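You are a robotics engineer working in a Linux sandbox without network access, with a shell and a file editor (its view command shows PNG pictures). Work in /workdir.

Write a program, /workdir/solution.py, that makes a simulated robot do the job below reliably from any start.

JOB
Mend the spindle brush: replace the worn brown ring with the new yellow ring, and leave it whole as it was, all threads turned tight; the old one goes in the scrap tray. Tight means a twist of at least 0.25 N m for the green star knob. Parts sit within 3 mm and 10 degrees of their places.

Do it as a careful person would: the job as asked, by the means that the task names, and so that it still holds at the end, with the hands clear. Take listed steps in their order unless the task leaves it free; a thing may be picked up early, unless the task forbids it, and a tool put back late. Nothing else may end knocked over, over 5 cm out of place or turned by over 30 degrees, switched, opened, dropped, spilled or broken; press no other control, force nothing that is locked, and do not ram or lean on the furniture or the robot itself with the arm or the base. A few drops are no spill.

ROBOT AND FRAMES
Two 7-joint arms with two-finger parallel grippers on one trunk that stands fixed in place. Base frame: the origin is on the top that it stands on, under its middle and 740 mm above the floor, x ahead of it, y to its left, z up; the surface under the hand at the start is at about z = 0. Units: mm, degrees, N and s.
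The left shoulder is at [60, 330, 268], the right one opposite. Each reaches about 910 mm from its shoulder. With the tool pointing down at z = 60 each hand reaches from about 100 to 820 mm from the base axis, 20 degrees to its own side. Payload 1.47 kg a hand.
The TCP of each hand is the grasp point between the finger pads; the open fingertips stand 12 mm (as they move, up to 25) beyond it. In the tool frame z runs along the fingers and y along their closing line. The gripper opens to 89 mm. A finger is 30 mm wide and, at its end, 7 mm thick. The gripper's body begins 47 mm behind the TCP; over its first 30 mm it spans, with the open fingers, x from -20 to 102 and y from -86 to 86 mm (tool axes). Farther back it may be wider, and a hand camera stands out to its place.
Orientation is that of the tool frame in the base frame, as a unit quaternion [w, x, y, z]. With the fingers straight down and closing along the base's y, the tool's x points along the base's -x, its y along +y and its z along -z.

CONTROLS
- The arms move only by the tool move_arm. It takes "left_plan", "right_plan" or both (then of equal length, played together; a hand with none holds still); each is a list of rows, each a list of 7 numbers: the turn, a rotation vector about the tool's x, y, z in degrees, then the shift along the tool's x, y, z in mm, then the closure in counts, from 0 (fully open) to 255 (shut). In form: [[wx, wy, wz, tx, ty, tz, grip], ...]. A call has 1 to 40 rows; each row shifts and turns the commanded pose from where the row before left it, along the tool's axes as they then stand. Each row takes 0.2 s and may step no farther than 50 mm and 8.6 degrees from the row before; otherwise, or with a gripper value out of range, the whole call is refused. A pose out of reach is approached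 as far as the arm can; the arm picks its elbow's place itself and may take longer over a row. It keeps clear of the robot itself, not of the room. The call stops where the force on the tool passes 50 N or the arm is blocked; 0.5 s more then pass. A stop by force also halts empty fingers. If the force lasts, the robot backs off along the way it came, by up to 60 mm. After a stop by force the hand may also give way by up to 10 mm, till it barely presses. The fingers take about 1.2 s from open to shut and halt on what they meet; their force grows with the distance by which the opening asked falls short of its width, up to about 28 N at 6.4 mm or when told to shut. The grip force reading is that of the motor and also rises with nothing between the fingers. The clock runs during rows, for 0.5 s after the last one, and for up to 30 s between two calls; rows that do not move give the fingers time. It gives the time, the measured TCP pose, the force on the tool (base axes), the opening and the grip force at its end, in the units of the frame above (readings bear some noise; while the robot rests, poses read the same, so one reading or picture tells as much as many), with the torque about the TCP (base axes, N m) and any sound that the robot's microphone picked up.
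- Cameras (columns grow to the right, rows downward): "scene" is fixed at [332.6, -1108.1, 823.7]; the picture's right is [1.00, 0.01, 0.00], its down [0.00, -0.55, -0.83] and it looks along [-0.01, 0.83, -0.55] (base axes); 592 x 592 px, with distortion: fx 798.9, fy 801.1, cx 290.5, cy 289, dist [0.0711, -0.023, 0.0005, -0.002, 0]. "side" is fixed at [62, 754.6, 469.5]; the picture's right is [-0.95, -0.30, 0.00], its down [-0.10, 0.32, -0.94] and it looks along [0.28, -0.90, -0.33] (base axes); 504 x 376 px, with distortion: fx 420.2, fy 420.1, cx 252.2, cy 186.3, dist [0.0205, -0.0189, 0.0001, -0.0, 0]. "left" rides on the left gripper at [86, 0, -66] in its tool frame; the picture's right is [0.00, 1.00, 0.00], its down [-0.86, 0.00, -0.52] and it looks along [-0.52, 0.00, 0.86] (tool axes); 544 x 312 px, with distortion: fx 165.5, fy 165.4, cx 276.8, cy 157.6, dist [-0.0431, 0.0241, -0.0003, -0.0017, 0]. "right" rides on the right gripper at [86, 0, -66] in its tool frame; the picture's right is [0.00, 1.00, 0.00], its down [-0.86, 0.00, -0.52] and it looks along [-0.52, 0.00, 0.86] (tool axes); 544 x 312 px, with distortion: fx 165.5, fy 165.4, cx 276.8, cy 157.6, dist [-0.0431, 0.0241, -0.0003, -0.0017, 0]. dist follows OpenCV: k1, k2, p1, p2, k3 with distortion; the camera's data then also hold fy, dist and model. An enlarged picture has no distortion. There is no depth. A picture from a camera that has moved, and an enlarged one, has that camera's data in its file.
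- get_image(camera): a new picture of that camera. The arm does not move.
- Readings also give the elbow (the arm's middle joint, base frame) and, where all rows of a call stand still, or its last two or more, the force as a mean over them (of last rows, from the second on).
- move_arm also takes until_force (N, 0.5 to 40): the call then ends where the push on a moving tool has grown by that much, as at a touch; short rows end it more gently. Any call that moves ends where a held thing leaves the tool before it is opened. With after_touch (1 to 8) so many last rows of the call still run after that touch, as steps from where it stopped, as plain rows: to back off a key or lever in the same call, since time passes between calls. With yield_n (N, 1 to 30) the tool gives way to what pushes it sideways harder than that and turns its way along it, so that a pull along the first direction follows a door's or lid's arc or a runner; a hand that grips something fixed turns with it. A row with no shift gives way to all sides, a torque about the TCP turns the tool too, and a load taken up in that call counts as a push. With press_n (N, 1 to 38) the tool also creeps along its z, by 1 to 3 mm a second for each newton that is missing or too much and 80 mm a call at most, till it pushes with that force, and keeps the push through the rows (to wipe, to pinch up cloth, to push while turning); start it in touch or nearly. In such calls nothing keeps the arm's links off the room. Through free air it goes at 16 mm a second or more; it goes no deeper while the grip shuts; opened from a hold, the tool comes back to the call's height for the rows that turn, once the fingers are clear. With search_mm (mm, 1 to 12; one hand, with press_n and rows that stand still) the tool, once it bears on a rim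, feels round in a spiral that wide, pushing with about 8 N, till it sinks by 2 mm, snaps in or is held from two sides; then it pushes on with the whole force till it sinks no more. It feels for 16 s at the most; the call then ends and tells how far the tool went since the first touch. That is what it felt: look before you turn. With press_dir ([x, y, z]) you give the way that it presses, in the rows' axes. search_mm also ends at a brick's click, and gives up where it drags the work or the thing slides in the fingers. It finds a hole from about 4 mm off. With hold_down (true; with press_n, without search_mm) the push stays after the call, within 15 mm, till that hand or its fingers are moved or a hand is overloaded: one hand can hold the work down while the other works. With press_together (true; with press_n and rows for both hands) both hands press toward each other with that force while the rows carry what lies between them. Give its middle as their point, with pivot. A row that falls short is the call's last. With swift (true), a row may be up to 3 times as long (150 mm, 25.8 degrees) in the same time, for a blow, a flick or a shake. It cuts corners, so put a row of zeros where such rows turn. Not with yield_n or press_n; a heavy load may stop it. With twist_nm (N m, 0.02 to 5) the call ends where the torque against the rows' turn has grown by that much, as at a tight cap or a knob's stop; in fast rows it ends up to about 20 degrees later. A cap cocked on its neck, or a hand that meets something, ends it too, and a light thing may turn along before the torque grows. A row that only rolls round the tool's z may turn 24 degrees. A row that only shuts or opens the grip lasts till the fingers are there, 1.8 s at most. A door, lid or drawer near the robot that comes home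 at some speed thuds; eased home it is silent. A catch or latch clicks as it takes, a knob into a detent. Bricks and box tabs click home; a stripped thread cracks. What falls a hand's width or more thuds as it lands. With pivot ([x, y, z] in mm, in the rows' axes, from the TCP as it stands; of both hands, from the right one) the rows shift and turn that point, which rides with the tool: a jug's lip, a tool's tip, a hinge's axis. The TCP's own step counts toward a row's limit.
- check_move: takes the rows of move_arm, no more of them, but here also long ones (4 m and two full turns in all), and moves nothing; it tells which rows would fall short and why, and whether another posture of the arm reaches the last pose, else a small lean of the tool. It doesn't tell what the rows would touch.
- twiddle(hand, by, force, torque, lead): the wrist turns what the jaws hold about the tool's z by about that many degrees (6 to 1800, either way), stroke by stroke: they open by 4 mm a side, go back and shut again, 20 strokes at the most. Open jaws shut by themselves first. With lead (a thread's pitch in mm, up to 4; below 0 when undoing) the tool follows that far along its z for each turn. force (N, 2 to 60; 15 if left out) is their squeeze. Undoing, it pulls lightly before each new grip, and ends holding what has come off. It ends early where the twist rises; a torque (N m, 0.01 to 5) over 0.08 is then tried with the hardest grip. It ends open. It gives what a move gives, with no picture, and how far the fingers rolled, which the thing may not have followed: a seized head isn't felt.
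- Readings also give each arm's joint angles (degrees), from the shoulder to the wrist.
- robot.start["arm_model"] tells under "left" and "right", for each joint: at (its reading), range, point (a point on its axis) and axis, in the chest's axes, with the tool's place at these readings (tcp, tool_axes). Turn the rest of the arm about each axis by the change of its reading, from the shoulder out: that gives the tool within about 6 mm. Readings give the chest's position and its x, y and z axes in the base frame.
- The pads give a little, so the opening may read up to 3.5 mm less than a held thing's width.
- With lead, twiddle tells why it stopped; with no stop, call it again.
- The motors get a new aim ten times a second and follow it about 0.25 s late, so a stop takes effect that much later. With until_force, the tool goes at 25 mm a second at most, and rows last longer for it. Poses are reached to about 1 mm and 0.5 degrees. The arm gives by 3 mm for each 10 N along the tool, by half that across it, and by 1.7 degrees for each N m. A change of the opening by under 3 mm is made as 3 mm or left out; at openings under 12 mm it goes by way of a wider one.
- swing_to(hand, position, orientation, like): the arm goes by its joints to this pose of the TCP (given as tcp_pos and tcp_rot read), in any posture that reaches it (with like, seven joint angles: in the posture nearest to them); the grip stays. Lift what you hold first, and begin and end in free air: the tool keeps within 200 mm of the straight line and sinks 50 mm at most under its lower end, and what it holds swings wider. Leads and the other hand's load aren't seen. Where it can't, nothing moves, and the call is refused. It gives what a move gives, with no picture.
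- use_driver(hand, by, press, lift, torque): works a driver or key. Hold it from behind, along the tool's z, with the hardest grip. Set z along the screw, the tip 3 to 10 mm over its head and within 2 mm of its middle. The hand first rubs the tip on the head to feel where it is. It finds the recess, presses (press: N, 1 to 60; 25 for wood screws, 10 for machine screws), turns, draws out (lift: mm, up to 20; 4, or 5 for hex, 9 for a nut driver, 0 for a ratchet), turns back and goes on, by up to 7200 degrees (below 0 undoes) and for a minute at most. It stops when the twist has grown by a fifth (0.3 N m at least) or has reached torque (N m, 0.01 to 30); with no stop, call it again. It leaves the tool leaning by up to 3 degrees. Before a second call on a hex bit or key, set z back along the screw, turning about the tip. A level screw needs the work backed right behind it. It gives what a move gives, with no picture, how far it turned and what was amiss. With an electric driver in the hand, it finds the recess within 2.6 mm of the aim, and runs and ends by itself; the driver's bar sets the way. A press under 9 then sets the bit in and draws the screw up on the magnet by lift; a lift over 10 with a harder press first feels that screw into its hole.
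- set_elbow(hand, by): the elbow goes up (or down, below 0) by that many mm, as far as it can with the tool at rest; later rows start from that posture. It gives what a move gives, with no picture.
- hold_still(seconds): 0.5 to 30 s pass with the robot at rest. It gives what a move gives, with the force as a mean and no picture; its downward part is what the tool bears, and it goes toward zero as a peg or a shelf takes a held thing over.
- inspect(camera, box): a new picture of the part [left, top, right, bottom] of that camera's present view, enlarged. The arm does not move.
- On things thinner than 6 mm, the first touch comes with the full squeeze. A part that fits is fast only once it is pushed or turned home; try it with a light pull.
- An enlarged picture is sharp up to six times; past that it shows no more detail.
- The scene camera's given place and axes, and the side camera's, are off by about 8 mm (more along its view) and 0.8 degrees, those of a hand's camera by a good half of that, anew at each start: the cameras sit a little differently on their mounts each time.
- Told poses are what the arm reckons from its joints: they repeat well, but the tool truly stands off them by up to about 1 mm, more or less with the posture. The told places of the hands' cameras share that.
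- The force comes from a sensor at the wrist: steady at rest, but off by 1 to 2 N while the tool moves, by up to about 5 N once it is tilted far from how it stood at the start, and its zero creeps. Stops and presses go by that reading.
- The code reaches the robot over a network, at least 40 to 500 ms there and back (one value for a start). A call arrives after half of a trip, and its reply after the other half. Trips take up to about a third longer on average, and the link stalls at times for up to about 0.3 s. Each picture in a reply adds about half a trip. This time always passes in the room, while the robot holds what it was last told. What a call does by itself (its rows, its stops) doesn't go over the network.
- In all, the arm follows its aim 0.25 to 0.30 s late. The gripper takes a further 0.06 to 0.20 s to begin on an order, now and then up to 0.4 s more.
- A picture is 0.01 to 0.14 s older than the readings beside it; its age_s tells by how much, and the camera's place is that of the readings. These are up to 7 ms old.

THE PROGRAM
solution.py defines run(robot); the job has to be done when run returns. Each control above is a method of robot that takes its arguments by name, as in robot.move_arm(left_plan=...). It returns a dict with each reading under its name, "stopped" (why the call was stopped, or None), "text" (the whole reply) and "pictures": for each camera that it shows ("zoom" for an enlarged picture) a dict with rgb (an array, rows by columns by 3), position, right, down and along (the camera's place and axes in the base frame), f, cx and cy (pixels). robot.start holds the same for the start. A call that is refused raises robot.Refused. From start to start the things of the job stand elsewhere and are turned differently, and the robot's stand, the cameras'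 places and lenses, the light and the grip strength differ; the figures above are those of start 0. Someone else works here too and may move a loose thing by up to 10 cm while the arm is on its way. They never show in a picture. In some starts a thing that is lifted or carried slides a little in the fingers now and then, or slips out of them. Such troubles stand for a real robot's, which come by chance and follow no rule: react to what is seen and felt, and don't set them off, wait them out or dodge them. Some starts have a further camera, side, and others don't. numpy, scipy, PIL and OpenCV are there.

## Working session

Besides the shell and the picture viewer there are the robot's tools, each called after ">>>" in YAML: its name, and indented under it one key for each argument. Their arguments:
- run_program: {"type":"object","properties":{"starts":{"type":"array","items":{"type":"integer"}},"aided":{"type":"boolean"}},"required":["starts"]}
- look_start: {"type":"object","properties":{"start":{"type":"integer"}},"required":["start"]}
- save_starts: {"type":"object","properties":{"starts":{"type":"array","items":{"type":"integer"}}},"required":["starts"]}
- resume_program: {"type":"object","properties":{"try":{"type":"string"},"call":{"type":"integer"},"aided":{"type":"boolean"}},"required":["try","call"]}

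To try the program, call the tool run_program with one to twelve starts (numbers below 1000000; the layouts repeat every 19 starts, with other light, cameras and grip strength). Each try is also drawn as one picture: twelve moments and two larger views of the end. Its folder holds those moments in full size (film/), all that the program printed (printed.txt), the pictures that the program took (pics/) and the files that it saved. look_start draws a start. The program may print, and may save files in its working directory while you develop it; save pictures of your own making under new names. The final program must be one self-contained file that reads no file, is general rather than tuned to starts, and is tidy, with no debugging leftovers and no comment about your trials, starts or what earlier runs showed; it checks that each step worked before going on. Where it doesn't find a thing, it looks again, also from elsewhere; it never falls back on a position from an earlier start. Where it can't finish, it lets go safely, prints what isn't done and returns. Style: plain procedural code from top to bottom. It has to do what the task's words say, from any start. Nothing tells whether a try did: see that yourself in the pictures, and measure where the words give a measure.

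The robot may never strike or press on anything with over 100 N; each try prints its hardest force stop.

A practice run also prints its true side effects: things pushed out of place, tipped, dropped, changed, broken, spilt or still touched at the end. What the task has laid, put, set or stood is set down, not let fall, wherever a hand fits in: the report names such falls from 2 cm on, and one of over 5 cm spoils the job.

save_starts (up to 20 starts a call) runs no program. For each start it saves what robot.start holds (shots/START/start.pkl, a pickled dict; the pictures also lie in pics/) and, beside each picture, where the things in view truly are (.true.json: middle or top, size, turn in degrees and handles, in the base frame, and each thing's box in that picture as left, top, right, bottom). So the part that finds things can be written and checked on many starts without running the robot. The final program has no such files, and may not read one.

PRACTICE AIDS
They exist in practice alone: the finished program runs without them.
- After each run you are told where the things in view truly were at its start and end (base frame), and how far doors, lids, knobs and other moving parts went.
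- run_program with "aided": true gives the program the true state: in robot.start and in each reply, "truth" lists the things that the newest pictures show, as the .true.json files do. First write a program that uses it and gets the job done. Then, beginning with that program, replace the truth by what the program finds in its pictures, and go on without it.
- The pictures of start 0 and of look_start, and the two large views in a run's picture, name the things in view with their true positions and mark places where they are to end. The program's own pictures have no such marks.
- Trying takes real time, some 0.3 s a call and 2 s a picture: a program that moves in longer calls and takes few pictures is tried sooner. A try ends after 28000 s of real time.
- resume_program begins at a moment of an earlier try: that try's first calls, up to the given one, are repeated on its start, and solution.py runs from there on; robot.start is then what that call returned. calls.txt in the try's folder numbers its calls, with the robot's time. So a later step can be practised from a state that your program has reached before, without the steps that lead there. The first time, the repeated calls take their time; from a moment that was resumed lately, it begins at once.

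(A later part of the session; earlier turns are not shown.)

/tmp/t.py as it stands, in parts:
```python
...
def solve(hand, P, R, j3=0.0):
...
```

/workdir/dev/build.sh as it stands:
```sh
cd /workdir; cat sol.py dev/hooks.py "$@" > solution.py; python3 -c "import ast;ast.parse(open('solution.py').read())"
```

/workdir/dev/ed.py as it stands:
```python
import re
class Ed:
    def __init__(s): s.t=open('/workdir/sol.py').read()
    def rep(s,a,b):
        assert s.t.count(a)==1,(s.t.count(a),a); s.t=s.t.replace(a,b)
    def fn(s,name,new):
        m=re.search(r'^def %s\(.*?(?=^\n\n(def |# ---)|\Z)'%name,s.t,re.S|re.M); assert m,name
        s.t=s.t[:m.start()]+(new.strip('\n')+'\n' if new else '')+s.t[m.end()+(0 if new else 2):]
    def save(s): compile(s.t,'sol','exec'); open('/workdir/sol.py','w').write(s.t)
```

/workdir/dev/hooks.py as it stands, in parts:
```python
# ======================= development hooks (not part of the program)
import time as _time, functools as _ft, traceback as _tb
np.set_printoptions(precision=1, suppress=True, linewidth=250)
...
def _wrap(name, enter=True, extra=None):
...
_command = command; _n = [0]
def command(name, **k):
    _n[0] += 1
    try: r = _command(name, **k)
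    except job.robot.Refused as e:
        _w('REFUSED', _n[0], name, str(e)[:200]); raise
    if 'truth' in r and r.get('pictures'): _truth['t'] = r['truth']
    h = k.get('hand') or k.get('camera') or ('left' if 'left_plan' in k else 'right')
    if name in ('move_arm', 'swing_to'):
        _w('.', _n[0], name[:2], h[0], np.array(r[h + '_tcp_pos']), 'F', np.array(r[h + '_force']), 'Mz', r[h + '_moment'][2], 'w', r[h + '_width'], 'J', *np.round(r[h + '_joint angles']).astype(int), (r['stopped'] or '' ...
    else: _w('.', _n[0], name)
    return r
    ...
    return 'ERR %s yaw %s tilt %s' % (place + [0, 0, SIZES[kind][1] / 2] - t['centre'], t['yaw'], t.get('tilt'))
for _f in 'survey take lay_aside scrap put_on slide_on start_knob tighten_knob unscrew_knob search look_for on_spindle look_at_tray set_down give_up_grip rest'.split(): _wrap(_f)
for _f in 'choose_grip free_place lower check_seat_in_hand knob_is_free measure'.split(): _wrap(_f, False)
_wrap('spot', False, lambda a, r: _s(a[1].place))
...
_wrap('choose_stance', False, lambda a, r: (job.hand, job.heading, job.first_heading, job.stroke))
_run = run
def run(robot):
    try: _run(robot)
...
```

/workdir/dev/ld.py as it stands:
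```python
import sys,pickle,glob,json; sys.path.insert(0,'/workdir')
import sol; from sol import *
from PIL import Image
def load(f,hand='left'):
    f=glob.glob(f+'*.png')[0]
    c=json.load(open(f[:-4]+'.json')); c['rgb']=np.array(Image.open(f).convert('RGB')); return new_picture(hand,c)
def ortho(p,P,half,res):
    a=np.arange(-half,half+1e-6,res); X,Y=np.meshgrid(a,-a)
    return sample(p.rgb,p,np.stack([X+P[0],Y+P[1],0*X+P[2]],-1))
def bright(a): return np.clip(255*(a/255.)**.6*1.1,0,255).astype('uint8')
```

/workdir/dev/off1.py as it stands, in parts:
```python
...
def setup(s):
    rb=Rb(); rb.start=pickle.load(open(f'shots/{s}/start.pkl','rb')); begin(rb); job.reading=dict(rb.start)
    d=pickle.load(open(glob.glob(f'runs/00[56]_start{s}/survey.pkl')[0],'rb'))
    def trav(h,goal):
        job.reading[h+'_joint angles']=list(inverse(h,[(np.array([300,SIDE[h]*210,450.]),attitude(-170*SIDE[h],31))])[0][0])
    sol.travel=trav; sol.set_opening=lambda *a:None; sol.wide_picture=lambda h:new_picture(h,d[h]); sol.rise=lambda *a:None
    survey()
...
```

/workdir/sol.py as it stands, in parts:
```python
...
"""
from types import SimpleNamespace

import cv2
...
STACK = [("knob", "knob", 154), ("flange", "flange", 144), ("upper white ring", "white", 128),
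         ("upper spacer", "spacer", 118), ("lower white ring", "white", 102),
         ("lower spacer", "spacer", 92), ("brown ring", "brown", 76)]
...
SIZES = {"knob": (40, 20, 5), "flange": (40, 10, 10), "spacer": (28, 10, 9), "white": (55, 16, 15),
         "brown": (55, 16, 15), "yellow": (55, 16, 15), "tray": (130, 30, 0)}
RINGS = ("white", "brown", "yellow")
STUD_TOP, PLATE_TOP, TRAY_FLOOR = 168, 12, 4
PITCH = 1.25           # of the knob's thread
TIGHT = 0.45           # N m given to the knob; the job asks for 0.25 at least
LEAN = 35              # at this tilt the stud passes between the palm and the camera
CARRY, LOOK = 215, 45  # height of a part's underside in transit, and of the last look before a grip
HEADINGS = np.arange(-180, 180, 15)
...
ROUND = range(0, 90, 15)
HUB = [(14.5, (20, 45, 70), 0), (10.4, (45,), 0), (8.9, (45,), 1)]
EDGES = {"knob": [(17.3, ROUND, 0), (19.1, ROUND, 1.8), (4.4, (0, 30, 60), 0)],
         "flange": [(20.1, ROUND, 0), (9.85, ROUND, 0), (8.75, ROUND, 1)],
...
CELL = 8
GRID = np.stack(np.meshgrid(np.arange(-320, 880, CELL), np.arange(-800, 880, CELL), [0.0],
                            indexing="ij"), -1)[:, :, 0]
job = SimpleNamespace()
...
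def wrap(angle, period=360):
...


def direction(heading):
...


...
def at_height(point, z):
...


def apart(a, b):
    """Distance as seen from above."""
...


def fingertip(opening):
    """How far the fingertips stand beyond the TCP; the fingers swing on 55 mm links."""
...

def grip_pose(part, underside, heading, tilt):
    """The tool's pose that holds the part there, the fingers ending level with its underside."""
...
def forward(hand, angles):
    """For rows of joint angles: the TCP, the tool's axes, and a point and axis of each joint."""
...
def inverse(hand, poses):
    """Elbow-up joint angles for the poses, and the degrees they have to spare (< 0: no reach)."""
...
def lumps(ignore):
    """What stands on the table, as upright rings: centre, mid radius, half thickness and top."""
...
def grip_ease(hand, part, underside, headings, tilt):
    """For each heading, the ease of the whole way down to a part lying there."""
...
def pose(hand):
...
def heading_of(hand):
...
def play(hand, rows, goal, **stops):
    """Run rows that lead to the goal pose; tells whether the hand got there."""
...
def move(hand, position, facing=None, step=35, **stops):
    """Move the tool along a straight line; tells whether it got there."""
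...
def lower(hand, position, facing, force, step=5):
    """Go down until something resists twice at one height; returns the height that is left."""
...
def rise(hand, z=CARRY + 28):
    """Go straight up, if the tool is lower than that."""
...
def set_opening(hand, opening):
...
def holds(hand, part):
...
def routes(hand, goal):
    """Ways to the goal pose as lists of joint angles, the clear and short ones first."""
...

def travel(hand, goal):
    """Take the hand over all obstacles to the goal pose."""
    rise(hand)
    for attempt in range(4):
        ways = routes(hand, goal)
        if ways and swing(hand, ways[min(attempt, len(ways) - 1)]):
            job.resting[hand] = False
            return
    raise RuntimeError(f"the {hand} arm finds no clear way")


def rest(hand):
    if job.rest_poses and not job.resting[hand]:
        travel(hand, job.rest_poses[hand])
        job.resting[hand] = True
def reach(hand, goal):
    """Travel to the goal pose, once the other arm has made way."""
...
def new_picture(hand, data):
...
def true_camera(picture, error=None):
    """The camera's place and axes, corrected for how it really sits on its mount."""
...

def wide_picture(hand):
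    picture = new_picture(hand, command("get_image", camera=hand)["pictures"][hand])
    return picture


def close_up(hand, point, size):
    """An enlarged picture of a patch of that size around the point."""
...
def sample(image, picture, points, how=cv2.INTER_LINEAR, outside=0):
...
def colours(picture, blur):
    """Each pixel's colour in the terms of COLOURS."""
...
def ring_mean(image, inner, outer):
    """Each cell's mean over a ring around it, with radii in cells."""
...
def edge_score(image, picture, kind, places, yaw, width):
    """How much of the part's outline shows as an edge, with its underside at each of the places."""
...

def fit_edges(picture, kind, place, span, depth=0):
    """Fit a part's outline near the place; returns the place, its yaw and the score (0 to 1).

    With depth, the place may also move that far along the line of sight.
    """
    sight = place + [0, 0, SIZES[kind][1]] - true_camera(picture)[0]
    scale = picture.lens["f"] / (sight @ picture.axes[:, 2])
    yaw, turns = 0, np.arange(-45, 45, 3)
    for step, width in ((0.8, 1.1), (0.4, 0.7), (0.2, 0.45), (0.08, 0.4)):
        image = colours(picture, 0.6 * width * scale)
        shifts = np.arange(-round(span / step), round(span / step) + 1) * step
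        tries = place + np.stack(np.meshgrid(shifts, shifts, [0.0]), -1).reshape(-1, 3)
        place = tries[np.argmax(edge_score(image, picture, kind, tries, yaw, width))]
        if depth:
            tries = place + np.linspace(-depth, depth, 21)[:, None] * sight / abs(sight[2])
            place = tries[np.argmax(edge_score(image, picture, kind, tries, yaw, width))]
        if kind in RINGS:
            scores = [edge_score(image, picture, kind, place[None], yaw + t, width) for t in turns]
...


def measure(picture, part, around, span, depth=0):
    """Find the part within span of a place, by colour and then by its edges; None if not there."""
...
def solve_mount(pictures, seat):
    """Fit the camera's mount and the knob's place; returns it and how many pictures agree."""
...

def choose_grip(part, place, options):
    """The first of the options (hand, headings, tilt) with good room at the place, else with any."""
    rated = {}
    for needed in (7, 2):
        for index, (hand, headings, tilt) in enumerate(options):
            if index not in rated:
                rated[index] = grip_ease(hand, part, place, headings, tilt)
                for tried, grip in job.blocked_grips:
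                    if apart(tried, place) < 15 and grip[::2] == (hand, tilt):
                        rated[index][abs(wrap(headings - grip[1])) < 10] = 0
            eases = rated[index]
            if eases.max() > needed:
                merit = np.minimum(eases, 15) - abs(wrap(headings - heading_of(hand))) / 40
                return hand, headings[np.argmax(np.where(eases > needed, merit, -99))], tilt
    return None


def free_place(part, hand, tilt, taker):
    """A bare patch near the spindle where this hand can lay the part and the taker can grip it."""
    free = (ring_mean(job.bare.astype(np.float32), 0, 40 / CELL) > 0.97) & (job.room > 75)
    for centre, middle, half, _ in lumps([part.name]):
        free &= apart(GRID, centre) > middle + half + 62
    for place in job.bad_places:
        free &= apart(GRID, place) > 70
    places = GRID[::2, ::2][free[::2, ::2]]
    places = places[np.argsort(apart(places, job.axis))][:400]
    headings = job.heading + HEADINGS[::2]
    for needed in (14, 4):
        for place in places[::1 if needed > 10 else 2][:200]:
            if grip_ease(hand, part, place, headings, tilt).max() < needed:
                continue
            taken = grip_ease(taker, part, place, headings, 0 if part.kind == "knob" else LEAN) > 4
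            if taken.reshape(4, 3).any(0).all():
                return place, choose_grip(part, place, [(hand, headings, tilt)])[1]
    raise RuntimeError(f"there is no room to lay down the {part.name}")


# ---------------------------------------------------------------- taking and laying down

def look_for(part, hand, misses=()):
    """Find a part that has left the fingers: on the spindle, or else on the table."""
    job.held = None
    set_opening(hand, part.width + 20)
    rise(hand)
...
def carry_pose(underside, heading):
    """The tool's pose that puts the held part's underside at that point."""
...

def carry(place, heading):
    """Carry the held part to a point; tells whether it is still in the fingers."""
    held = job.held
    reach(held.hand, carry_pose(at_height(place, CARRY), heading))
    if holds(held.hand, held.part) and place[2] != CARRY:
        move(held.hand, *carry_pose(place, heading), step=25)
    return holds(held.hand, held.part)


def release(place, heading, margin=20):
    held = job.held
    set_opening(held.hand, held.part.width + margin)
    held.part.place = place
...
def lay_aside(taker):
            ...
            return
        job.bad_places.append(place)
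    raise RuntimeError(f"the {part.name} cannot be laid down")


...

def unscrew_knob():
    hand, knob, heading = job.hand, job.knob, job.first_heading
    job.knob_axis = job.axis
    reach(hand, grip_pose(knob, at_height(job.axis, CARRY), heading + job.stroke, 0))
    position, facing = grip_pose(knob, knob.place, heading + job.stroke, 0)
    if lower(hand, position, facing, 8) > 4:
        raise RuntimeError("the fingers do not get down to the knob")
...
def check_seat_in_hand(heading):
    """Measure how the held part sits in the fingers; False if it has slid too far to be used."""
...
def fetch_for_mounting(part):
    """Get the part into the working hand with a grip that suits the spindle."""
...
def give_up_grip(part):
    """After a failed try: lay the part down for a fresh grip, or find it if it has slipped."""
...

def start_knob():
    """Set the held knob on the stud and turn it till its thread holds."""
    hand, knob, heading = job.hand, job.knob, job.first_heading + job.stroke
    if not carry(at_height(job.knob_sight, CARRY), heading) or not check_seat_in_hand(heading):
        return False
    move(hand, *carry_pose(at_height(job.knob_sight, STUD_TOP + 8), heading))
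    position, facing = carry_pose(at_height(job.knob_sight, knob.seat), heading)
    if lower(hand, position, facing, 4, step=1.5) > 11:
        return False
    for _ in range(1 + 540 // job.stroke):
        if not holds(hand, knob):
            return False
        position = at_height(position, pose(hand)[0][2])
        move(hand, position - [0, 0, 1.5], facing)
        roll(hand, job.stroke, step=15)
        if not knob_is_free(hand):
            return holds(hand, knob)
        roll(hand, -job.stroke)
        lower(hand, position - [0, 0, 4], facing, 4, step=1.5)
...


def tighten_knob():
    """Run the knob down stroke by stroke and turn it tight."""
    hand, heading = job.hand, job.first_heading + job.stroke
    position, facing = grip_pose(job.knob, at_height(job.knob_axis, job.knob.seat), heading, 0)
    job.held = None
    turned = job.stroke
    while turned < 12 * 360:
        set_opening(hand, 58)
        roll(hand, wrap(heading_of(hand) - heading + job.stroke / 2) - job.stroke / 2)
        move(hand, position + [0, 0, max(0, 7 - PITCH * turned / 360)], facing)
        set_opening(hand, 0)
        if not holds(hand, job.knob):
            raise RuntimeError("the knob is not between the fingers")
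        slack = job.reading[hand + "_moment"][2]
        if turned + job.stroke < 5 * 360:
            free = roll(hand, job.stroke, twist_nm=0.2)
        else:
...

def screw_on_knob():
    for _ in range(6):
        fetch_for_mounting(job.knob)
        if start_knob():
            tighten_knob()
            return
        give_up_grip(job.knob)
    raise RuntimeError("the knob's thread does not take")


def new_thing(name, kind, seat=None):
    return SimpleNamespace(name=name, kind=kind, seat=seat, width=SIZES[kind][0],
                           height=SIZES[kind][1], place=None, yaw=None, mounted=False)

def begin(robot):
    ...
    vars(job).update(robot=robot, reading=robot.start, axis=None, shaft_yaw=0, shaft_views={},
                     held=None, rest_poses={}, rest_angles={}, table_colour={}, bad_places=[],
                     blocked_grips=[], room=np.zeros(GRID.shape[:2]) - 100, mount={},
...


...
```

```bash
cd /workdir && cp sol.py dev/sol_v1.py && cat > dev/e7.py <<'EOF'
exec(open('dev/ed.py').read()); e=Ed()
e.rep('''EDGES = {"knob": [(17.3, ROUND, 0), (19.1, ROUND, 1.8), (4.4, (0, 30, 60), 0)],''',
      '''EDGES = {"knob": [(19, ROUND, 2), (4.3, ROUND, 0)],''')
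e.fn('fit_edges','''
def ring_yaw(picture, place):
    """The turn of a ring's square hole, told by the twelve-sided rim of its dark hub."""
    turns, radii = np.arange(0, 360, 2), np.arange(11, 17.5, 0.05)
    rays = np.array([direction(turn) for turn in turns])
    red = cv2.GaussianBlur(picture.rgb[..., 0].astype(np.float32), (0, 0), 1)
    strip = sample(red, picture, place + [0, 0, SIZES["white"][1]] + radii[:, None, None] * rays)
    strip = cv2.GaussianBlur(np.log(strip + 20), (0, 0), 0.6, sigmaY=3)
    rim = radii[np.argmax(np.gradient(strip, axis=0), axis=0)]
    yaws = np.arange(-45, 45, 0.5)
    off = abs(wrap(turns - yaws[:, None], 90))
    misfit = rim - np.where(off < 20, 13.63 / np.cos(np.radians(off)),
                            14.16 / np.cos(np.radians(off - 32.5)))
    # Take out the errors of size and centre, giving less and less weight to stray points.
    basis = np.column_stack([rays[:, :2], np.ones(len(turns))])
    left = misfit - np.median(misfit, axis=1, keepdims=True)
    for tolerance in (1, 0.6, 0.4, 0.25, 0.15):
        weighted = basis.T / (1 + (left[:, None] / tolerance) ** 2) ** 2
        errors = np.linalg.solve(weighted @ basis, weighted @ misfit[:, :, None])
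        left = misfit - (basis @ errors)[:, :, 0]
    return yaws[np.argmax((1 / (1 + (left / 0.15) ** 2)).sum(1))]


def fit_edges(picture, kind, place, span, depth=0):
    """Fit a part's outline near the place; returns the place, its yaw and the score (0 to 1).

    With depth, the place may also move that far along the line of sight.
    """
    sight = place + [0, 0, SIZES[kind][1]] - true_camera(picture)[0]
    scale = picture.lens["f"] / (sight @ picture.axes[:, 2])
    yaw = 0
    for step, width in ((0.8, 1.1), (0.4, 0.7), (0.2, 0.45), (0.08, 0.4)):
        image = colours(picture, 0.6 * width * scale)
        shifts = np.arange(-round(span / step), round(span / step) + 1) * step
        tries = place + np.stack(np.meshgrid(shifts, shifts, [0.0]), -1).reshape(-1, 3)
        place = tries[np.argmax(edge_score(image, picture, kind, tries, yaw, width))]
        if depth:
            tries = place + np.linspace(-depth, depth, 21)[:, None] * sight / abs(sight[2])
            place = tries[np.argmax(edge_score(image, picture, kind, tries, yaw, width))]
        if kind in RINGS:
            yaw = ring_yaw(picture, place)
        span, depth = 3 * step / 2, depth / 2
    return place, yaw, edge_score(image, picture, kind, place[None], yaw, width)[0]
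''')
e.save()
EOF
python3 dev/e7.py; cat > dev/t6.py <<'EOF'
exec(open('dev/ld.py').read())
np.set_printoptions(precision=1,suppress=True,linewidth=200)
M={1:[1.6,-.2,8.6,-.5,.3,-.3],3:[2.4,1,-7.2,.7,-.4,-.1]}
L=[(3,'140','white',(223.8,129,128),0),(3,'168','white',(223.5,128.4,102),0),(3,'213','yellow',(273.9,-62,0),-13),(3,'217','yellow',(274.3,-61.9,0),-13),
(1,'130','white',(223,-120.5,128),0),(1,'159','white',(223,-120.4,102),0),(1,'203','yellow',(259,-16.9,0),-35),(1,'207','yellow',(259,-16.9,0),-35),(1,'214','yellow',(273.7,-121.1,214.8),-3)]
import time
for s,n,k,P,y in L:
    job.mount_error={'left':np.array(M[s])}
    p=load(f'runs/009_start{s}/pics/{n}'); t=time.time()
    print(s,n,y,[ (r[0]-P,r[1],round(r[2],2)) for r in [fit_edges(p,k,np.array(P)+d,5) for d in ([2,1,0],[-3,2,0.])]],round(time.time()-t,2))
# calibration
for s,h,ns,T in [(1,'right','013 016 018 021 023 025 028',(223,-120)),(1,'left','035 037 040 043 045 047 050',(223,-120)),(3,'right','015 018 020 023 025 027 029',(223,130)),(3,'left','037 039 042 044 046 048 051',(223,130))]:
    job.mount_error={h:np.zeros(6)}; job.knob=new_thing(*STACK[0])
    ps=[load(f'runs/009_start{s}/pics/{n}',h) for n in ns.split()]
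    for p in ps: job.table_colour=getattr(job,'table_colour',{})
    job.table_colour={h:np.array([120,140,160.])}
    seat=np.array([T[0]+3,T[1]-3,154.])
    for _ in range(2): seat,n=solve_mount(ps,seat)
    print(s,h,seat,n,job.mount_error[h]); print([measure(p,job.knob,seat,30,14)[0]-seat for p in ps])
EOF
sed -i 's/^import time/import time; job.table_colour={"left":np.array([120,140,160.])}/' dev/t6.py; python3 - <<'EOF'
exec(open('/workdir/dev/ld.py').read())
for f in ['009_start1/pics/006_left','009_start1/pics/007_right','009_start3/pics/009_left','009_start3/pics/008_right']:
    p=load('/workdir/runs/'+f); job.mount_error={'left':np.zeros(6)}
    print(np.median(sample(p.rgb,p,GRID[45:85,70:130]),(0,1)))
EOF
```

```text
[106. 110. 116.]
[ 92.  99. 104.]
[126. 138. 143.]
[110. 114. 115.]
```

```bash
cd /workdir && python3 - <<'EOF'
t=open('dev/t6.py').read()
t=t.replace('job.table_colour={h:np.array([120,140,160.])}','job.table_colour={h:np.array({(1,"left"):[106,110,116],(1,"right"):[92,99,104],(3,"left"):[126,138,143],(3,"right"):[110,114,115]}[s,h])}')
open('dev/t6.py','w').write(t)
EOF
python3 dev/t6.py
```

```text
3 140 0 [(array([0. , 0.1, 0. ]), np.float64(0.5), np.float64(0.75)), (array([0. , 0.1, 0. ]), np.float64(0.5), np.float64(0.75))] 0.22
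3 168 0 [(array([0. , 0.7, 0. ]), np.float64(0.5), np.float64(0.58)), (array([0. , 0.7, 0. ]), np.float64(-0.5), np.float64(0.57))] 0.23
3 213 -13 [(array([0. , 0.1, 0. ]), np.float64(-12.5), np.float64(0.79)), (array([0. , 0.1, 0. ]), np.float64(-12.5), np.float64(0.79))] 0.21
3 217 -13 [(array([ 0. , -0.1,  0. ]), np.float64(-12.5), np.float64(0.78)), (array([ 0. , -0.1,  0. ]), np.float64(-12.5), np.float64(0.78))] 0.21
1 130 0 [(array([0.1, 0.2, 0. ]), np.float64(0.5), np.float64(0.78)), (array([0.1, 0.2, 0. ]), np.float64(0.5), np.float64(0.78))] 0.21
1 159 0 [(array([0.1, 0.1, 0. ]), np.float64(0.0), np.float64(0.65)), (array([0.1, 0.1, 0. ]), np.float64(0.0), np.float64(0.65))] 0.22
1 203 -35 [(array([-0.1,  0.2,  0. ]), np.float64(-35.0), np.float64(0.77)), (array([-0.1,  0.2,  0. ]), np.float64(-35.0), np.float64(0.77))] 0.23
1 207 -35 [(array([ 0. , -0.1,  0. ]), np.float64(-35.5), np.float64(0.77)), (array([ 0. , -0.1,  0. ]), np.float64(-35.5), np.float64(0.77))] 0.21
1 214 -3 [(array([0.1, 0.1, 0. ]), np.float64(-3.0), np.float64(0.79)), (array([0.1, 0.1, 0. ]), np.float64(-3.0), np.float64(0.79))] 0.21
1 right [ 223.6 -120.2  154. ] 7 [ 1.  -1.  -4.4 -0.  -0.  -0.2]
[array([-0.1,  0.2, -0.5]), array([ 0.3,  0.1, -0.7]), array([0.1, 0.4, 0.5]), array([0. , 0.4, 2.3]), array([-0.3, -0.8,  1.9]), array([0.3, 0.1, 1. ]), array([0.1, 0. , 2.3])]
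1 left [ 223.1 -120.5  154. ] 7 [ 1.2 -0.   8.8 -0.4  0.3 -0.2]
[array([-0. ,  0.3, -0.5]), array([ 0.7,  0.2, -1. ]), array([0.1, 0.1, 0.2]), array([-0.1, -0.1,  1. ]), array([ 0.1, -0.1,  0.3]), array([-0. ,  0. ,  0.2]), array([-0.1,  0. ,  0.5])]
3 right [223.4 129.5 154. ] 7 [-2.6 -2.2  4.7 -0.4  0.  -0. ]
[array([ 1.3,  0.1, -1.7]), array([-0.3,  0.4, -1. ]), array([0. , 0.3, 0.4]), array([-0.2, -0.2, -0.9]), array([-0.3, -0.1,  0.9]), array([-0.2, -0.1, -0.2]), array([0.1, 0.1, 2.1])]
3 left [223.6 128.8 154. ] 7 [ 2.3  0.2 -8.   0.4 -0.3 -0. ]
[array([ 0.3,  0.1, -0.5]), array([-0.1,  0.2, -0.5]), array([0.3, 0.7, 1.2]), array([0.3, 0.4, 2.4]), array([-0.9, -0.2,  2.5]), array([ 0.3, -0. ,  0.5]), array([ 0.1, -0.1,  2.5])]
```

```bash
cd /workdir && cat > dev/e8.py <<'EOF'
exec(open('dev/ed.py').read()); e=Ed()
e.fn('swing','''
def swing(hand, start, end, splits=3):
    """Go from one set of joint angles to another, in halves where it is too far for one swing."""
    if abs(end - start).max() < 0.3:
        return True
    if abs(end - start)[:6].max() < 70:
        tcp, facing = forward(hand, end[None])[:2]
        x, y, z, w = Rotation.from_matrix(facing[0]).as_quat().tolist()
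        with suppress(job.robot.Refused):
            reply = command("swing_to", hand=hand, position=tcp[0].tolist(),
                            orientation=[w, x, y, z], like=end.tolist())
            job.aim[hand] = pose(hand)
            return not reply["stopped"]
    middle = (start + end) / 2
    return (splits > 0 and swing(hand, start, middle, splits - 1)
            and swing(hand, middle, end, splits - 1))
''')
e.rep('from types import SimpleNamespace\n','from contextlib import suppress\nfrom types import SimpleNamespace\n')
e.fn('travel','''
def travel(hand, goal):
    """Take the hand over all obstacles to the goal pose."""
    rise(hand)
    job.resting[hand] = False
    for attempt in range(4):
        ways = routes(hand, goal)
        if not ways:
            break
        way = ways[min(attempt, len(ways) - 1)]
        if all(swing(hand, start, end) for start, end in zip(way, way[1:])):
            return
    raise RuntimeError(f"the {hand} arm finds no clear way")
''')
e.fn('wide_picture','''
def wide_picture(hand):
    return new_picture(hand, command("get_image", camera=hand)["pictures"][hand])
''')
e.fn('roll','''
def roll(hand, angle, step=24, lead=0, **stops):
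    """Roll the tool about its own z; with the fingers down, > 0 is clockwise from above.

    With lead, the tool advances that far for each full turn, as on a thread.
    """
    position, axes = job.aim[hand]
    count, advance = int(np.ceil(abs(angle) / step)) or 1, lead * angle / 360
    facing = axes @ Rotation.from_euler("z", angle, degrees=True).as_matrix()
    rows = [[0, 0, angle / count, 0, 0, advance / count]] * count
    return play(hand, rows, (position + advance * axes[:, 2], facing), **stops)
''')
e.fn('choose_grip','''
def choose_grip(part, place, options):
    """The first of the options (hand, headings, tilt) with good room there, else with any."""
    rated = {}
    for needed in (7, 2):
        for index, (hand, headings, tilt) in enumerate(options):
            if index not in rated:
                rated[index] = grip_ease(hand, part, place, headings, tilt)
                for tried, grip in job.blocked_grips:
                    if apart(tried, place) < 15 and grip[::2] == (hand, tilt):
                        rated[index][abs(wrap(headings - grip[1])) < 10] = 0
            eases = rated[index]
            if eases.max() > needed:
                wrist = inverse(hand, [grip_pose(part, place, h, tilt) for h in headings])[0][:, 6]
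                turn = abs(wrist - job.reading[hand + "_joint angles"][6])
                merit = np.where(eases > needed, np.minimum(eases, 15) - turn / 40, -99)
                return hand, headings[np.argmax(merit)], tilt
    return None
''')
e.fn('free_place','''
def free_place(part, hand, tilt, taker):
    """A bare patch near the spindle where this hand can lay the part and the taker can grip it."""
    free = (ring_mean(job.bare.astype(np.float32), 0, 40 / CELL) > 0.97) & (job.room > 75)
    for centre, middle, half, _ in lumps([part.name]):
        free &= apart(GRID, centre) > middle + half + 62
    for place, _ in job.blocked_grips:
        free &= apart(GRID, place) > 60
    places = GRID[::3, ::3][free[::3, ::3]]
    behind = np.maximum(0, 140 - places[:, 0])
    places = places[np.argsort(apart(places, job.axis) + 2 * behind)][:150]
    headings = job.heading + HEADINGS[::2]
    best = (3, None)
    for count, place in enumerate(places):
        rating = grip_ease(hand, part, place, headings, tilt).max()
        if rating > best[0]:
            taken = grip_ease(taker, part, place, headings, 0 if part.kind == "knob" else LEAN)
            # A ring may come to lie at any turn, so one side of four must be in reach for each.
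            taken = taken.reshape(4, 3).max(0).min() if part.kind in RINGS else taken.max()
            best = max(best, (min(rating, taken), place), key=lambda entry: entry[0])
        if best[0] > max(8, 20 - count / 5):
            break
    if best[1] is None:
        raise RuntimeError(f"there is no room to lay down the {part.name}")
    return best[1], choose_grip(part, best[1], [(hand, headings, tilt)])[1]
''')
e.fn('carry','''
def carry(place, heading):
    """Carry the held part to a point; tells whether it got there, still in the fingers."""
    hand, part = job.held.hand, job.held.part
    try:
        reach(hand, carry_pose(at_height(place, CARRY), heading))
    except RuntimeError:
        return False
    if holds(hand, part) and place[2] != CARRY:
        return move(hand, *carry_pose(place, heading), step=25) and holds(hand, part)
    return holds(hand, part)
''')
e.rep("        job.bad_places.append(place)\n","        job.blocked_grips.append((place, (hand, heading, job.held.tilt)))\n")
e.rep("table_colour={}, bad_places=[],","table_colour={},")
e.fn('knob_is_free','''
def knob_is_free():
    """Pull lightly at the gripped knob; if its thread holds, come back down."""
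    position, facing = job.aim[job.hand]
    if move(job.hand, position + [0, 0, 12], step=2, until_force=6):
        return True
    move(job.hand, position, facing)
    return False


def knob_pose(heading, raised=0):
    """The tool's pose for the knob on the spindle, raised that far from its seat."""
    return grip_pose(job.knob, at_height(job.knob_axis, job.knob.seat + raised), heading, 0)


def regrip_knob(heading, raised):
    """Open, roll the hand back to one end of its stroke and take the knob again."""
    hand, middle = job.hand, job.first_heading + job.stroke / 2
    set_opening(hand, 58)
    roll(hand, wrap(heading_of(hand) - middle) + middle - heading)
    move(hand, *knob_pose(heading, raised))
    set_opening(hand, 0)
    if not holds(hand, job.knob):
        raise RuntimeError("the knob is not between the fingers")


def sight_knob():
    """Where the knob appears to be, seen at a slant from the pose that grips it on its seat."""
    hand, knob, heading = job.hand, job.knob, job.first_heading + job.stroke
    set_opening(hand, 70)
    reach(hand, knob_pose(heading, CARRY - knob.seat))
    if lower(hand, *knob_pose(heading), 8) > 4:
        raise RuntimeError("the fingers do not get down to the knob")
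    seat = at_height(job.knob_axis, knob.seat)
    seen = measure(close_up(hand, seat + [0, 0, knob.height], 80), knob, seat, 10)
    if not seen:
        raise RuntimeError("the knob is not to be seen between the fingers")
    return seen[0]
''')
e.fn('unscrew_knob','''
def unscrew_knob(turns):
    """Undo the knob, which holds for that many turns at least, and lay it on the table."""
    hand, knob = job.hand, job.knob
    for turned in range(0, 14 * 360, job.stroke):
        regrip_knob(job.first_heading, np.clip(PITCH * turned / 360 - 1, 0, THREAD))
        roll(hand, -job.stroke, lead=PITCH)
        if turned + job.stroke > turns * 360 and knob_is_free():
            break
    else:
        raise RuntimeError("the knob does not come off")
    job.held = SimpleNamespace(part=knob, hand=hand, heading=heading_of(hand), tilt=0, yaw=0,
                               offset=np.array([0, 0, fingertip(knob.width) + 3]))
    knob.place, knob.mounted = None, False
    give_up_grip(knob)
''')
e.rep('''PITCH = 1.25           # of the knob's thread
''','''PITCH, THREAD = 1.25, 7  # the thread's pitch, and the knob's way down on it
''')
e.fn('start_knob','''
def start_knob():
    """Set the held knob on the stud and turn it in a little; tells whether its thread holds."""
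    hand, knob, heading = job.hand, job.knob, job.first_heading + job.stroke
    if not carry(at_height(job.knob_sight, CARRY), heading) or not check_seat_in_hand(heading):
        return False
    move(hand, *carry_pose(at_height(job.knob_sight, STUD_TOP + 8), heading))
    position, facing = carry_pose(at_height(job.knob_sight, knob.seat), heading)
    if lower(hand, position, facing, 4, step=1.5) > THREAD + 3 or not holds(hand, knob):
        return False
    for turned in range(0, 540, job.stroke):
        if turned:
            regrip_knob(heading, THREAD)
        move(hand, at_height(job.aim[hand][0], pose(hand)[0][2] - 1), facing)
        if not roll(hand, job.stroke, step=15, lead=PITCH, twist_nm=0.2):
            return False
    return not knob_is_free()
''')
e.fn('tighten_knob','''
def tighten_knob():
    """Run the knob down stroke by stroke and turn it tight; tells whether it is then on its seat."""
    hand, heading = job.hand, job.first_heading + job.stroke
    job.held = None
    for turned in range(540, 12 * 360, job.stroke):
        regrip_knob(heading, max(0, THREAD - PITCH * turned / 360))
        slack = job.reading[hand + "_moment"][2]
        if not roll(hand, job.stroke, step=8, lead=PITCH, twist_nm=0.2):
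            break
    for _ in range(40):
        if job.reading[hand + "_moment"][2] - slack > TIGHT:
            return apart(sight_knob(), job.knob_sight) < 2
        roll(hand, 2)
    raise RuntimeError("the knob does not get tight")
''')
e.fn('screw_on_knob','''
def screw_on_knob():
    for _ in range(6):
        fetch_for_mounting(job.knob)
        if not start_knob():
            give_up_grip(job.knob)
        elif tighten_knob():
            job.knob.mounted = True
            return
        else:
            unscrew_knob(0)
    raise RuntimeError("the knob's thread does not take")
''')
e.rep('''        unscrew_knob()
        for part in job.stack[:-1]:''','''        job.knob_axis = job.axis
        job.knob_sight = sight_knob()
        unscrew_knob(5)
        for part in job.stack[:-1]:''')
e.save()

t=open('dev/hooks.py').read()
t=t.replace("    _n[0] += 1\n    try: r = _command(name, **k)\n","    try: r = _command(name, **k); _n[0] += 1\n")
t=t.replace("_run = run\n",'''import pickle as _pk, base64 as _b64, zlib as _z
def _checkpoint(name):
    f = globals()[name]
    def g(*a):
        state = {k: v for k, v in vars(job).items() if k not in ('robot', 'reading')}
        _pk.dump((state, a), open('state_%03d_%s.pkl' % (_n[0], name), 'wb'))
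        return f(*a)
    globals()[name] = g
for _f in 'unscrew_knob take_off scrap put_on screw_on_knob start_knob tighten_knob'.split(): _checkpoint(_f)
def _restore(robot, blob):
    state, a = _pk.loads(_z.decompress(_b64.b64decode(blob)))
    vars(job).update(state, robot=robot, reading=robot.start)
    return a
_wrap('sight_knob', False)
_run = run
''')
open('dev/hooks.py','w').write(t)
EOF
python3 dev/e8.py && cat dev/build.sh && sh dev/build.sh && python3 -c "import solution" && rm -f log.txt; timeout 500 python3 dev/off1.py 1 3
```

```text
cd /workdir; cat sol.py dev/hooks.py "$@" > solution.py; python3 -c "import ast;ast.parse(open('solution.py').read())"
1 [ 222. -124.] [-1. -4.] [-1. -6.] [253. 160.] left -180 135 315 315 Y [-135, -150] T [-120, -165] 2.0
3 [222. 131.] [-1.  1.] [2. 6.] [253. 412.] left 60 150 315 315 Y [-180, 150] T [-60, 120] 2.0
```

>>> run_program:
  starts: [1,3,0,7]
  aided: true

```text
start 1: the program ran to its end; ended at 722 s after 349 calls; force stops 0; side effects: none; picture: runs/012_start1/film.png
truly, at the start (base frame, mm): black ring middle [223.0, -120.0, 32.0], turned -90.0 degrees; black ring middle [223.0, -120.0, 58.0], turned -90.0 degrees; yellow ring middle [259.0, -17.0, 8.0], turned -35.0 degrees; red spacer middle [223.0, -120.0, 97.0], turned -90.0 degrees; white ring middle [223.0, -120.0, 110.0], turned -90.0 degrees; red spacer middle [223.0, -120.0, 123.0], turned -90.0 degrees; white ring middle [223.0, -120.0, 136.0], turned -90.0 degrees; silver flange middle [223.0, -120.0, 149.0], turned -90.0 degrees; green star knob middle [223.0, -120.0, 164.0], turned -90.0 degrees; worn brown ring middle [223.0, -120.0, 84.0], turned -90.0 degrees; brush scrap top [250.0, 165.0, 4.0], turned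 -87.0 degrees; leaflet middle [556.0, -96.0, 133.0], turned -100.0 degrees
truly, at the end (base frame, mm): black ring middle [223.0, -120.0, 32.0], turned -90.0 degrees; black ring middle [223.0, -120.0, 58.0], turned -90.0 degrees; red spacer middle [223.0, -121.0, 71.0], turned -90.0 degrees; yellow ring middle [223.0, -120.0, 84.0], turned -90.0 degrees; red spacer middle [224.0, -121.0, 97.0], turned -120.0 degrees; white ring middle [223.0, -120.0, 110.0], turned -90.0 degrees; red spacer middle [223.0, -121.0, 123.0], turned -135.0 degrees; white ring middle [223.0, -120.0, 136.0], turned -90.0 degrees; silver flange middle [223.0, -121.0, 149.0], turned -75.0 degrees; green star knob middle [223.0, -120.0, 164.0], turned 55.0 degrees; worn brown ring middle [251.0, 160.0, 12.0], turned -15.0 degrees; brush scrap top [250.0, 165.0, 4.0], turned -87.0 degrees
The brush is mended and the worn ring is in the scrap tray.

start 3: the program ran to its end; ended at 740 s after 368 calls; force stops 0; side effects: none; picture: runs/012_start3/film.png
truly, at the start (base frame, mm): black ring middle [223.0, 130.0, 32.0], turned -90.0 degrees; black ring middle [223.0, 130.0, 58.0], turned -90.0 degrees; red spacer middle [223.0, 130.0, 71.0], turned -90.0 degrees; yellow ring middle [274.0, -61.0, 8.0], turned 77.0 degrees; red spacer middle [223.0, 130.0, 97.0], turned -90.0 degrees; white ring middle [223.0, 130.0, 110.0], turned -90.0 degrees; red spacer middle [223.0, 130.0, 123.0], turned -90.0 degrees; white ring middle [223.0, 130.0, 136.0], turned -90.0 degrees; silver flange middle [223.0, 130.0, 149.0], turned -90.0 degrees; green star knob middle [223.0, 130.0, 164.0], turned -90.0 degrees; worn brown ring middle [223.0, 130.0, 84.0], turned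 -90.0 degrees; brush scrap top [250.0, 415.0, 4.0], turned -87.0 degrees; leaflet middle [581.0, 30.0, 133.0], turned -88.0 degrees
truly, at the end (base frame, mm): black ring middle [223.0, 130.0, 32.0], turned -90.0 degrees; black ring middle [223.0, 130.0, 58.0], turned -90.0 degrees; red spacer middle [223.0, 130.0, 71.0], turned -90.0 degrees; yellow ring middle [223.0, 130.0, 84.0], turned 90.0 degrees; red spacer middle [224.0, 130.0, 97.0], turned -88.0 degrees; white ring middle [223.0, 130.0, 110.0], turned -91.0 degrees; red spacer middle [223.0, 130.0, 123.0], turned -105.0 degrees; white ring middle [223.0, 130.0, 136.0], turned -90.0 degrees; silver flange middle [224.0, 130.0, 149.0], turned -90.0 degrees; green star knob middle [223.0, 130.0, 164.0], turned 126.0 degrees; worn brown ring middle [250.0, 416.0, 12.0], turned -45.0 degrees; brush scrap top [250.0, 415.0, 4.0], turned -87.0 degrees
The brush is mended and the worn ring is in the scrap tray.

start 0: the program ran to its end; ended at 727 s after 324 calls; force stops 0; side effects: none; picture: runs/012_start0/film.png
truly, at the start (base frame, mm): black ring middle [223.0, -120.0, 32.0], turned -90.0 degrees; black ring middle [223.0, -120.0, 58.0], turned -90.0 degrees; yellow ring middle [201.0, -216.0, 8.0], turned -39.0 degrees; red spacer middle [223.0, -120.0, 97.0], turned -90.0 degrees; white ring middle [223.0, -120.0, 110.0], turned -90.0 degrees; red spacer middle [223.0, -120.0, 123.0], turned -90.0 degrees; white ring middle [223.0, -120.0, 136.0], turned -90.0 degrees; silver flange middle [223.0, -120.0, 149.0], turned -90.0 degrees; green star knob middle [223.0, -120.0, 164.0], turned -90.0 degrees; worn brown ring middle [223.0, -120.0, 84.0], turned -90.0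 degrees; brush scrap top [250.0, 165.0, 4.0], turned -87.0 degrees; leaflet middle [574.0, -201.0, 133.0], turned -94.0 degrees; scrap tray middle [250.0, 165.0, 15.0], turned -87.0 degrees
truly, at the end (base frame, mm): black ring middle [223.0, -120.0, 32.0], turned -90.0 degrees; black ring middle [223.0, -120.0, 58.0], turned -90.0 degrees; yellow ring middle [223.0, -120.0, 84.0], turned 0.0 degrees; red spacer middle [224.0, -120.0, 97.0], turned -74.0 degrees; white ring middle [223.0, -120.0, 110.0], turned -90.0 degrees; red spacer middle [222.0, -120.0, 123.0], turned -90.0 degrees; white ring middle [223.0, -120.0, 136.0], turned -90.0 degrees; silver flange middle [223.0, -120.0, 149.0], turned -90.0 degrees; green star knob middle [223.0, -120.0, 164.0], turned 125.0 degrees; worn brown ring middle [247.0, 165.0, 12.0], turned -75.0 degrees; brush scrap top [250.0, 165.0, 4.0], turned -87.0 degrees
The brush is mended and the worn ring is in the scrap tray.

start 7: the program ran to its end; ended at 753 s after 350 calls; force stops 0; side effects: none; picture: runs/012_start7/film.png
truly, at the start (base frame, mm): black ring middle [214.0, 182.0, 32.0], turned -135.0 degrees; black ring middle [214.0, 182.0, 58.0], turned -135.0 degrees; yellow ring middle [5.0, 213.0, 8.0], turned 122.0 degrees; white ring middle [214.0, 182.0, 110.0], turned -135.0 degrees; white ring middle [214.0, 182.0, 136.0], turned -135.0 degrees; silver flange middle [214.0, 182.0, 149.0], turned -135.0 degrees; green star knob middle [214.0, 182.0, 164.0], turned -135.0 degrees; worn brown ring middle [214.0, 182.0, 84.0], turned -135.0 degrees; brush scrap top [435.0, 364.0, 4.0], turned -132.0 degrees; leaflet middle [437.0, 10.0, 133.0], turned -133.0 degrees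; scrap tray middle [435.0, 364.0, 15.0], turned -132.0 degrees
truly, at the end (base frame, mm): black ring middle [214.0, 182.0, 32.0], turned -135.0 degrees; black ring middle [214.0, 182.0, 58.0], turned -135.0 degrees; red spacer middle [214.0, 182.0, 71.0], turned -135.0 degrees; yellow ring middle [214.0, 182.0, 84.0], turned 136.0 degrees; red spacer middle [214.0, 181.0, 97.0], turned -150.0 degrees; white ring middle [215.0, 182.0, 110.0], turned -135.0 degrees; red spacer middle [214.0, 182.0, 123.0], turned -120.0 degrees; white ring middle [214.0, 182.0, 136.0], turned -135.0 degrees; silver flange middle [215.0, 181.0, 149.0], turned -120.0 degrees; green star knob middle [214.0, 182.0, 164.0], turned 94.0 degrees; worn brown ring middle [436.0, 367.0, 12.0], turned -119.0 degrees; brush scrap top [435.0, 364.0, 4.0], turned -132.0 degrees
The brush is mended and the worn ring is in the scrap tray.
```

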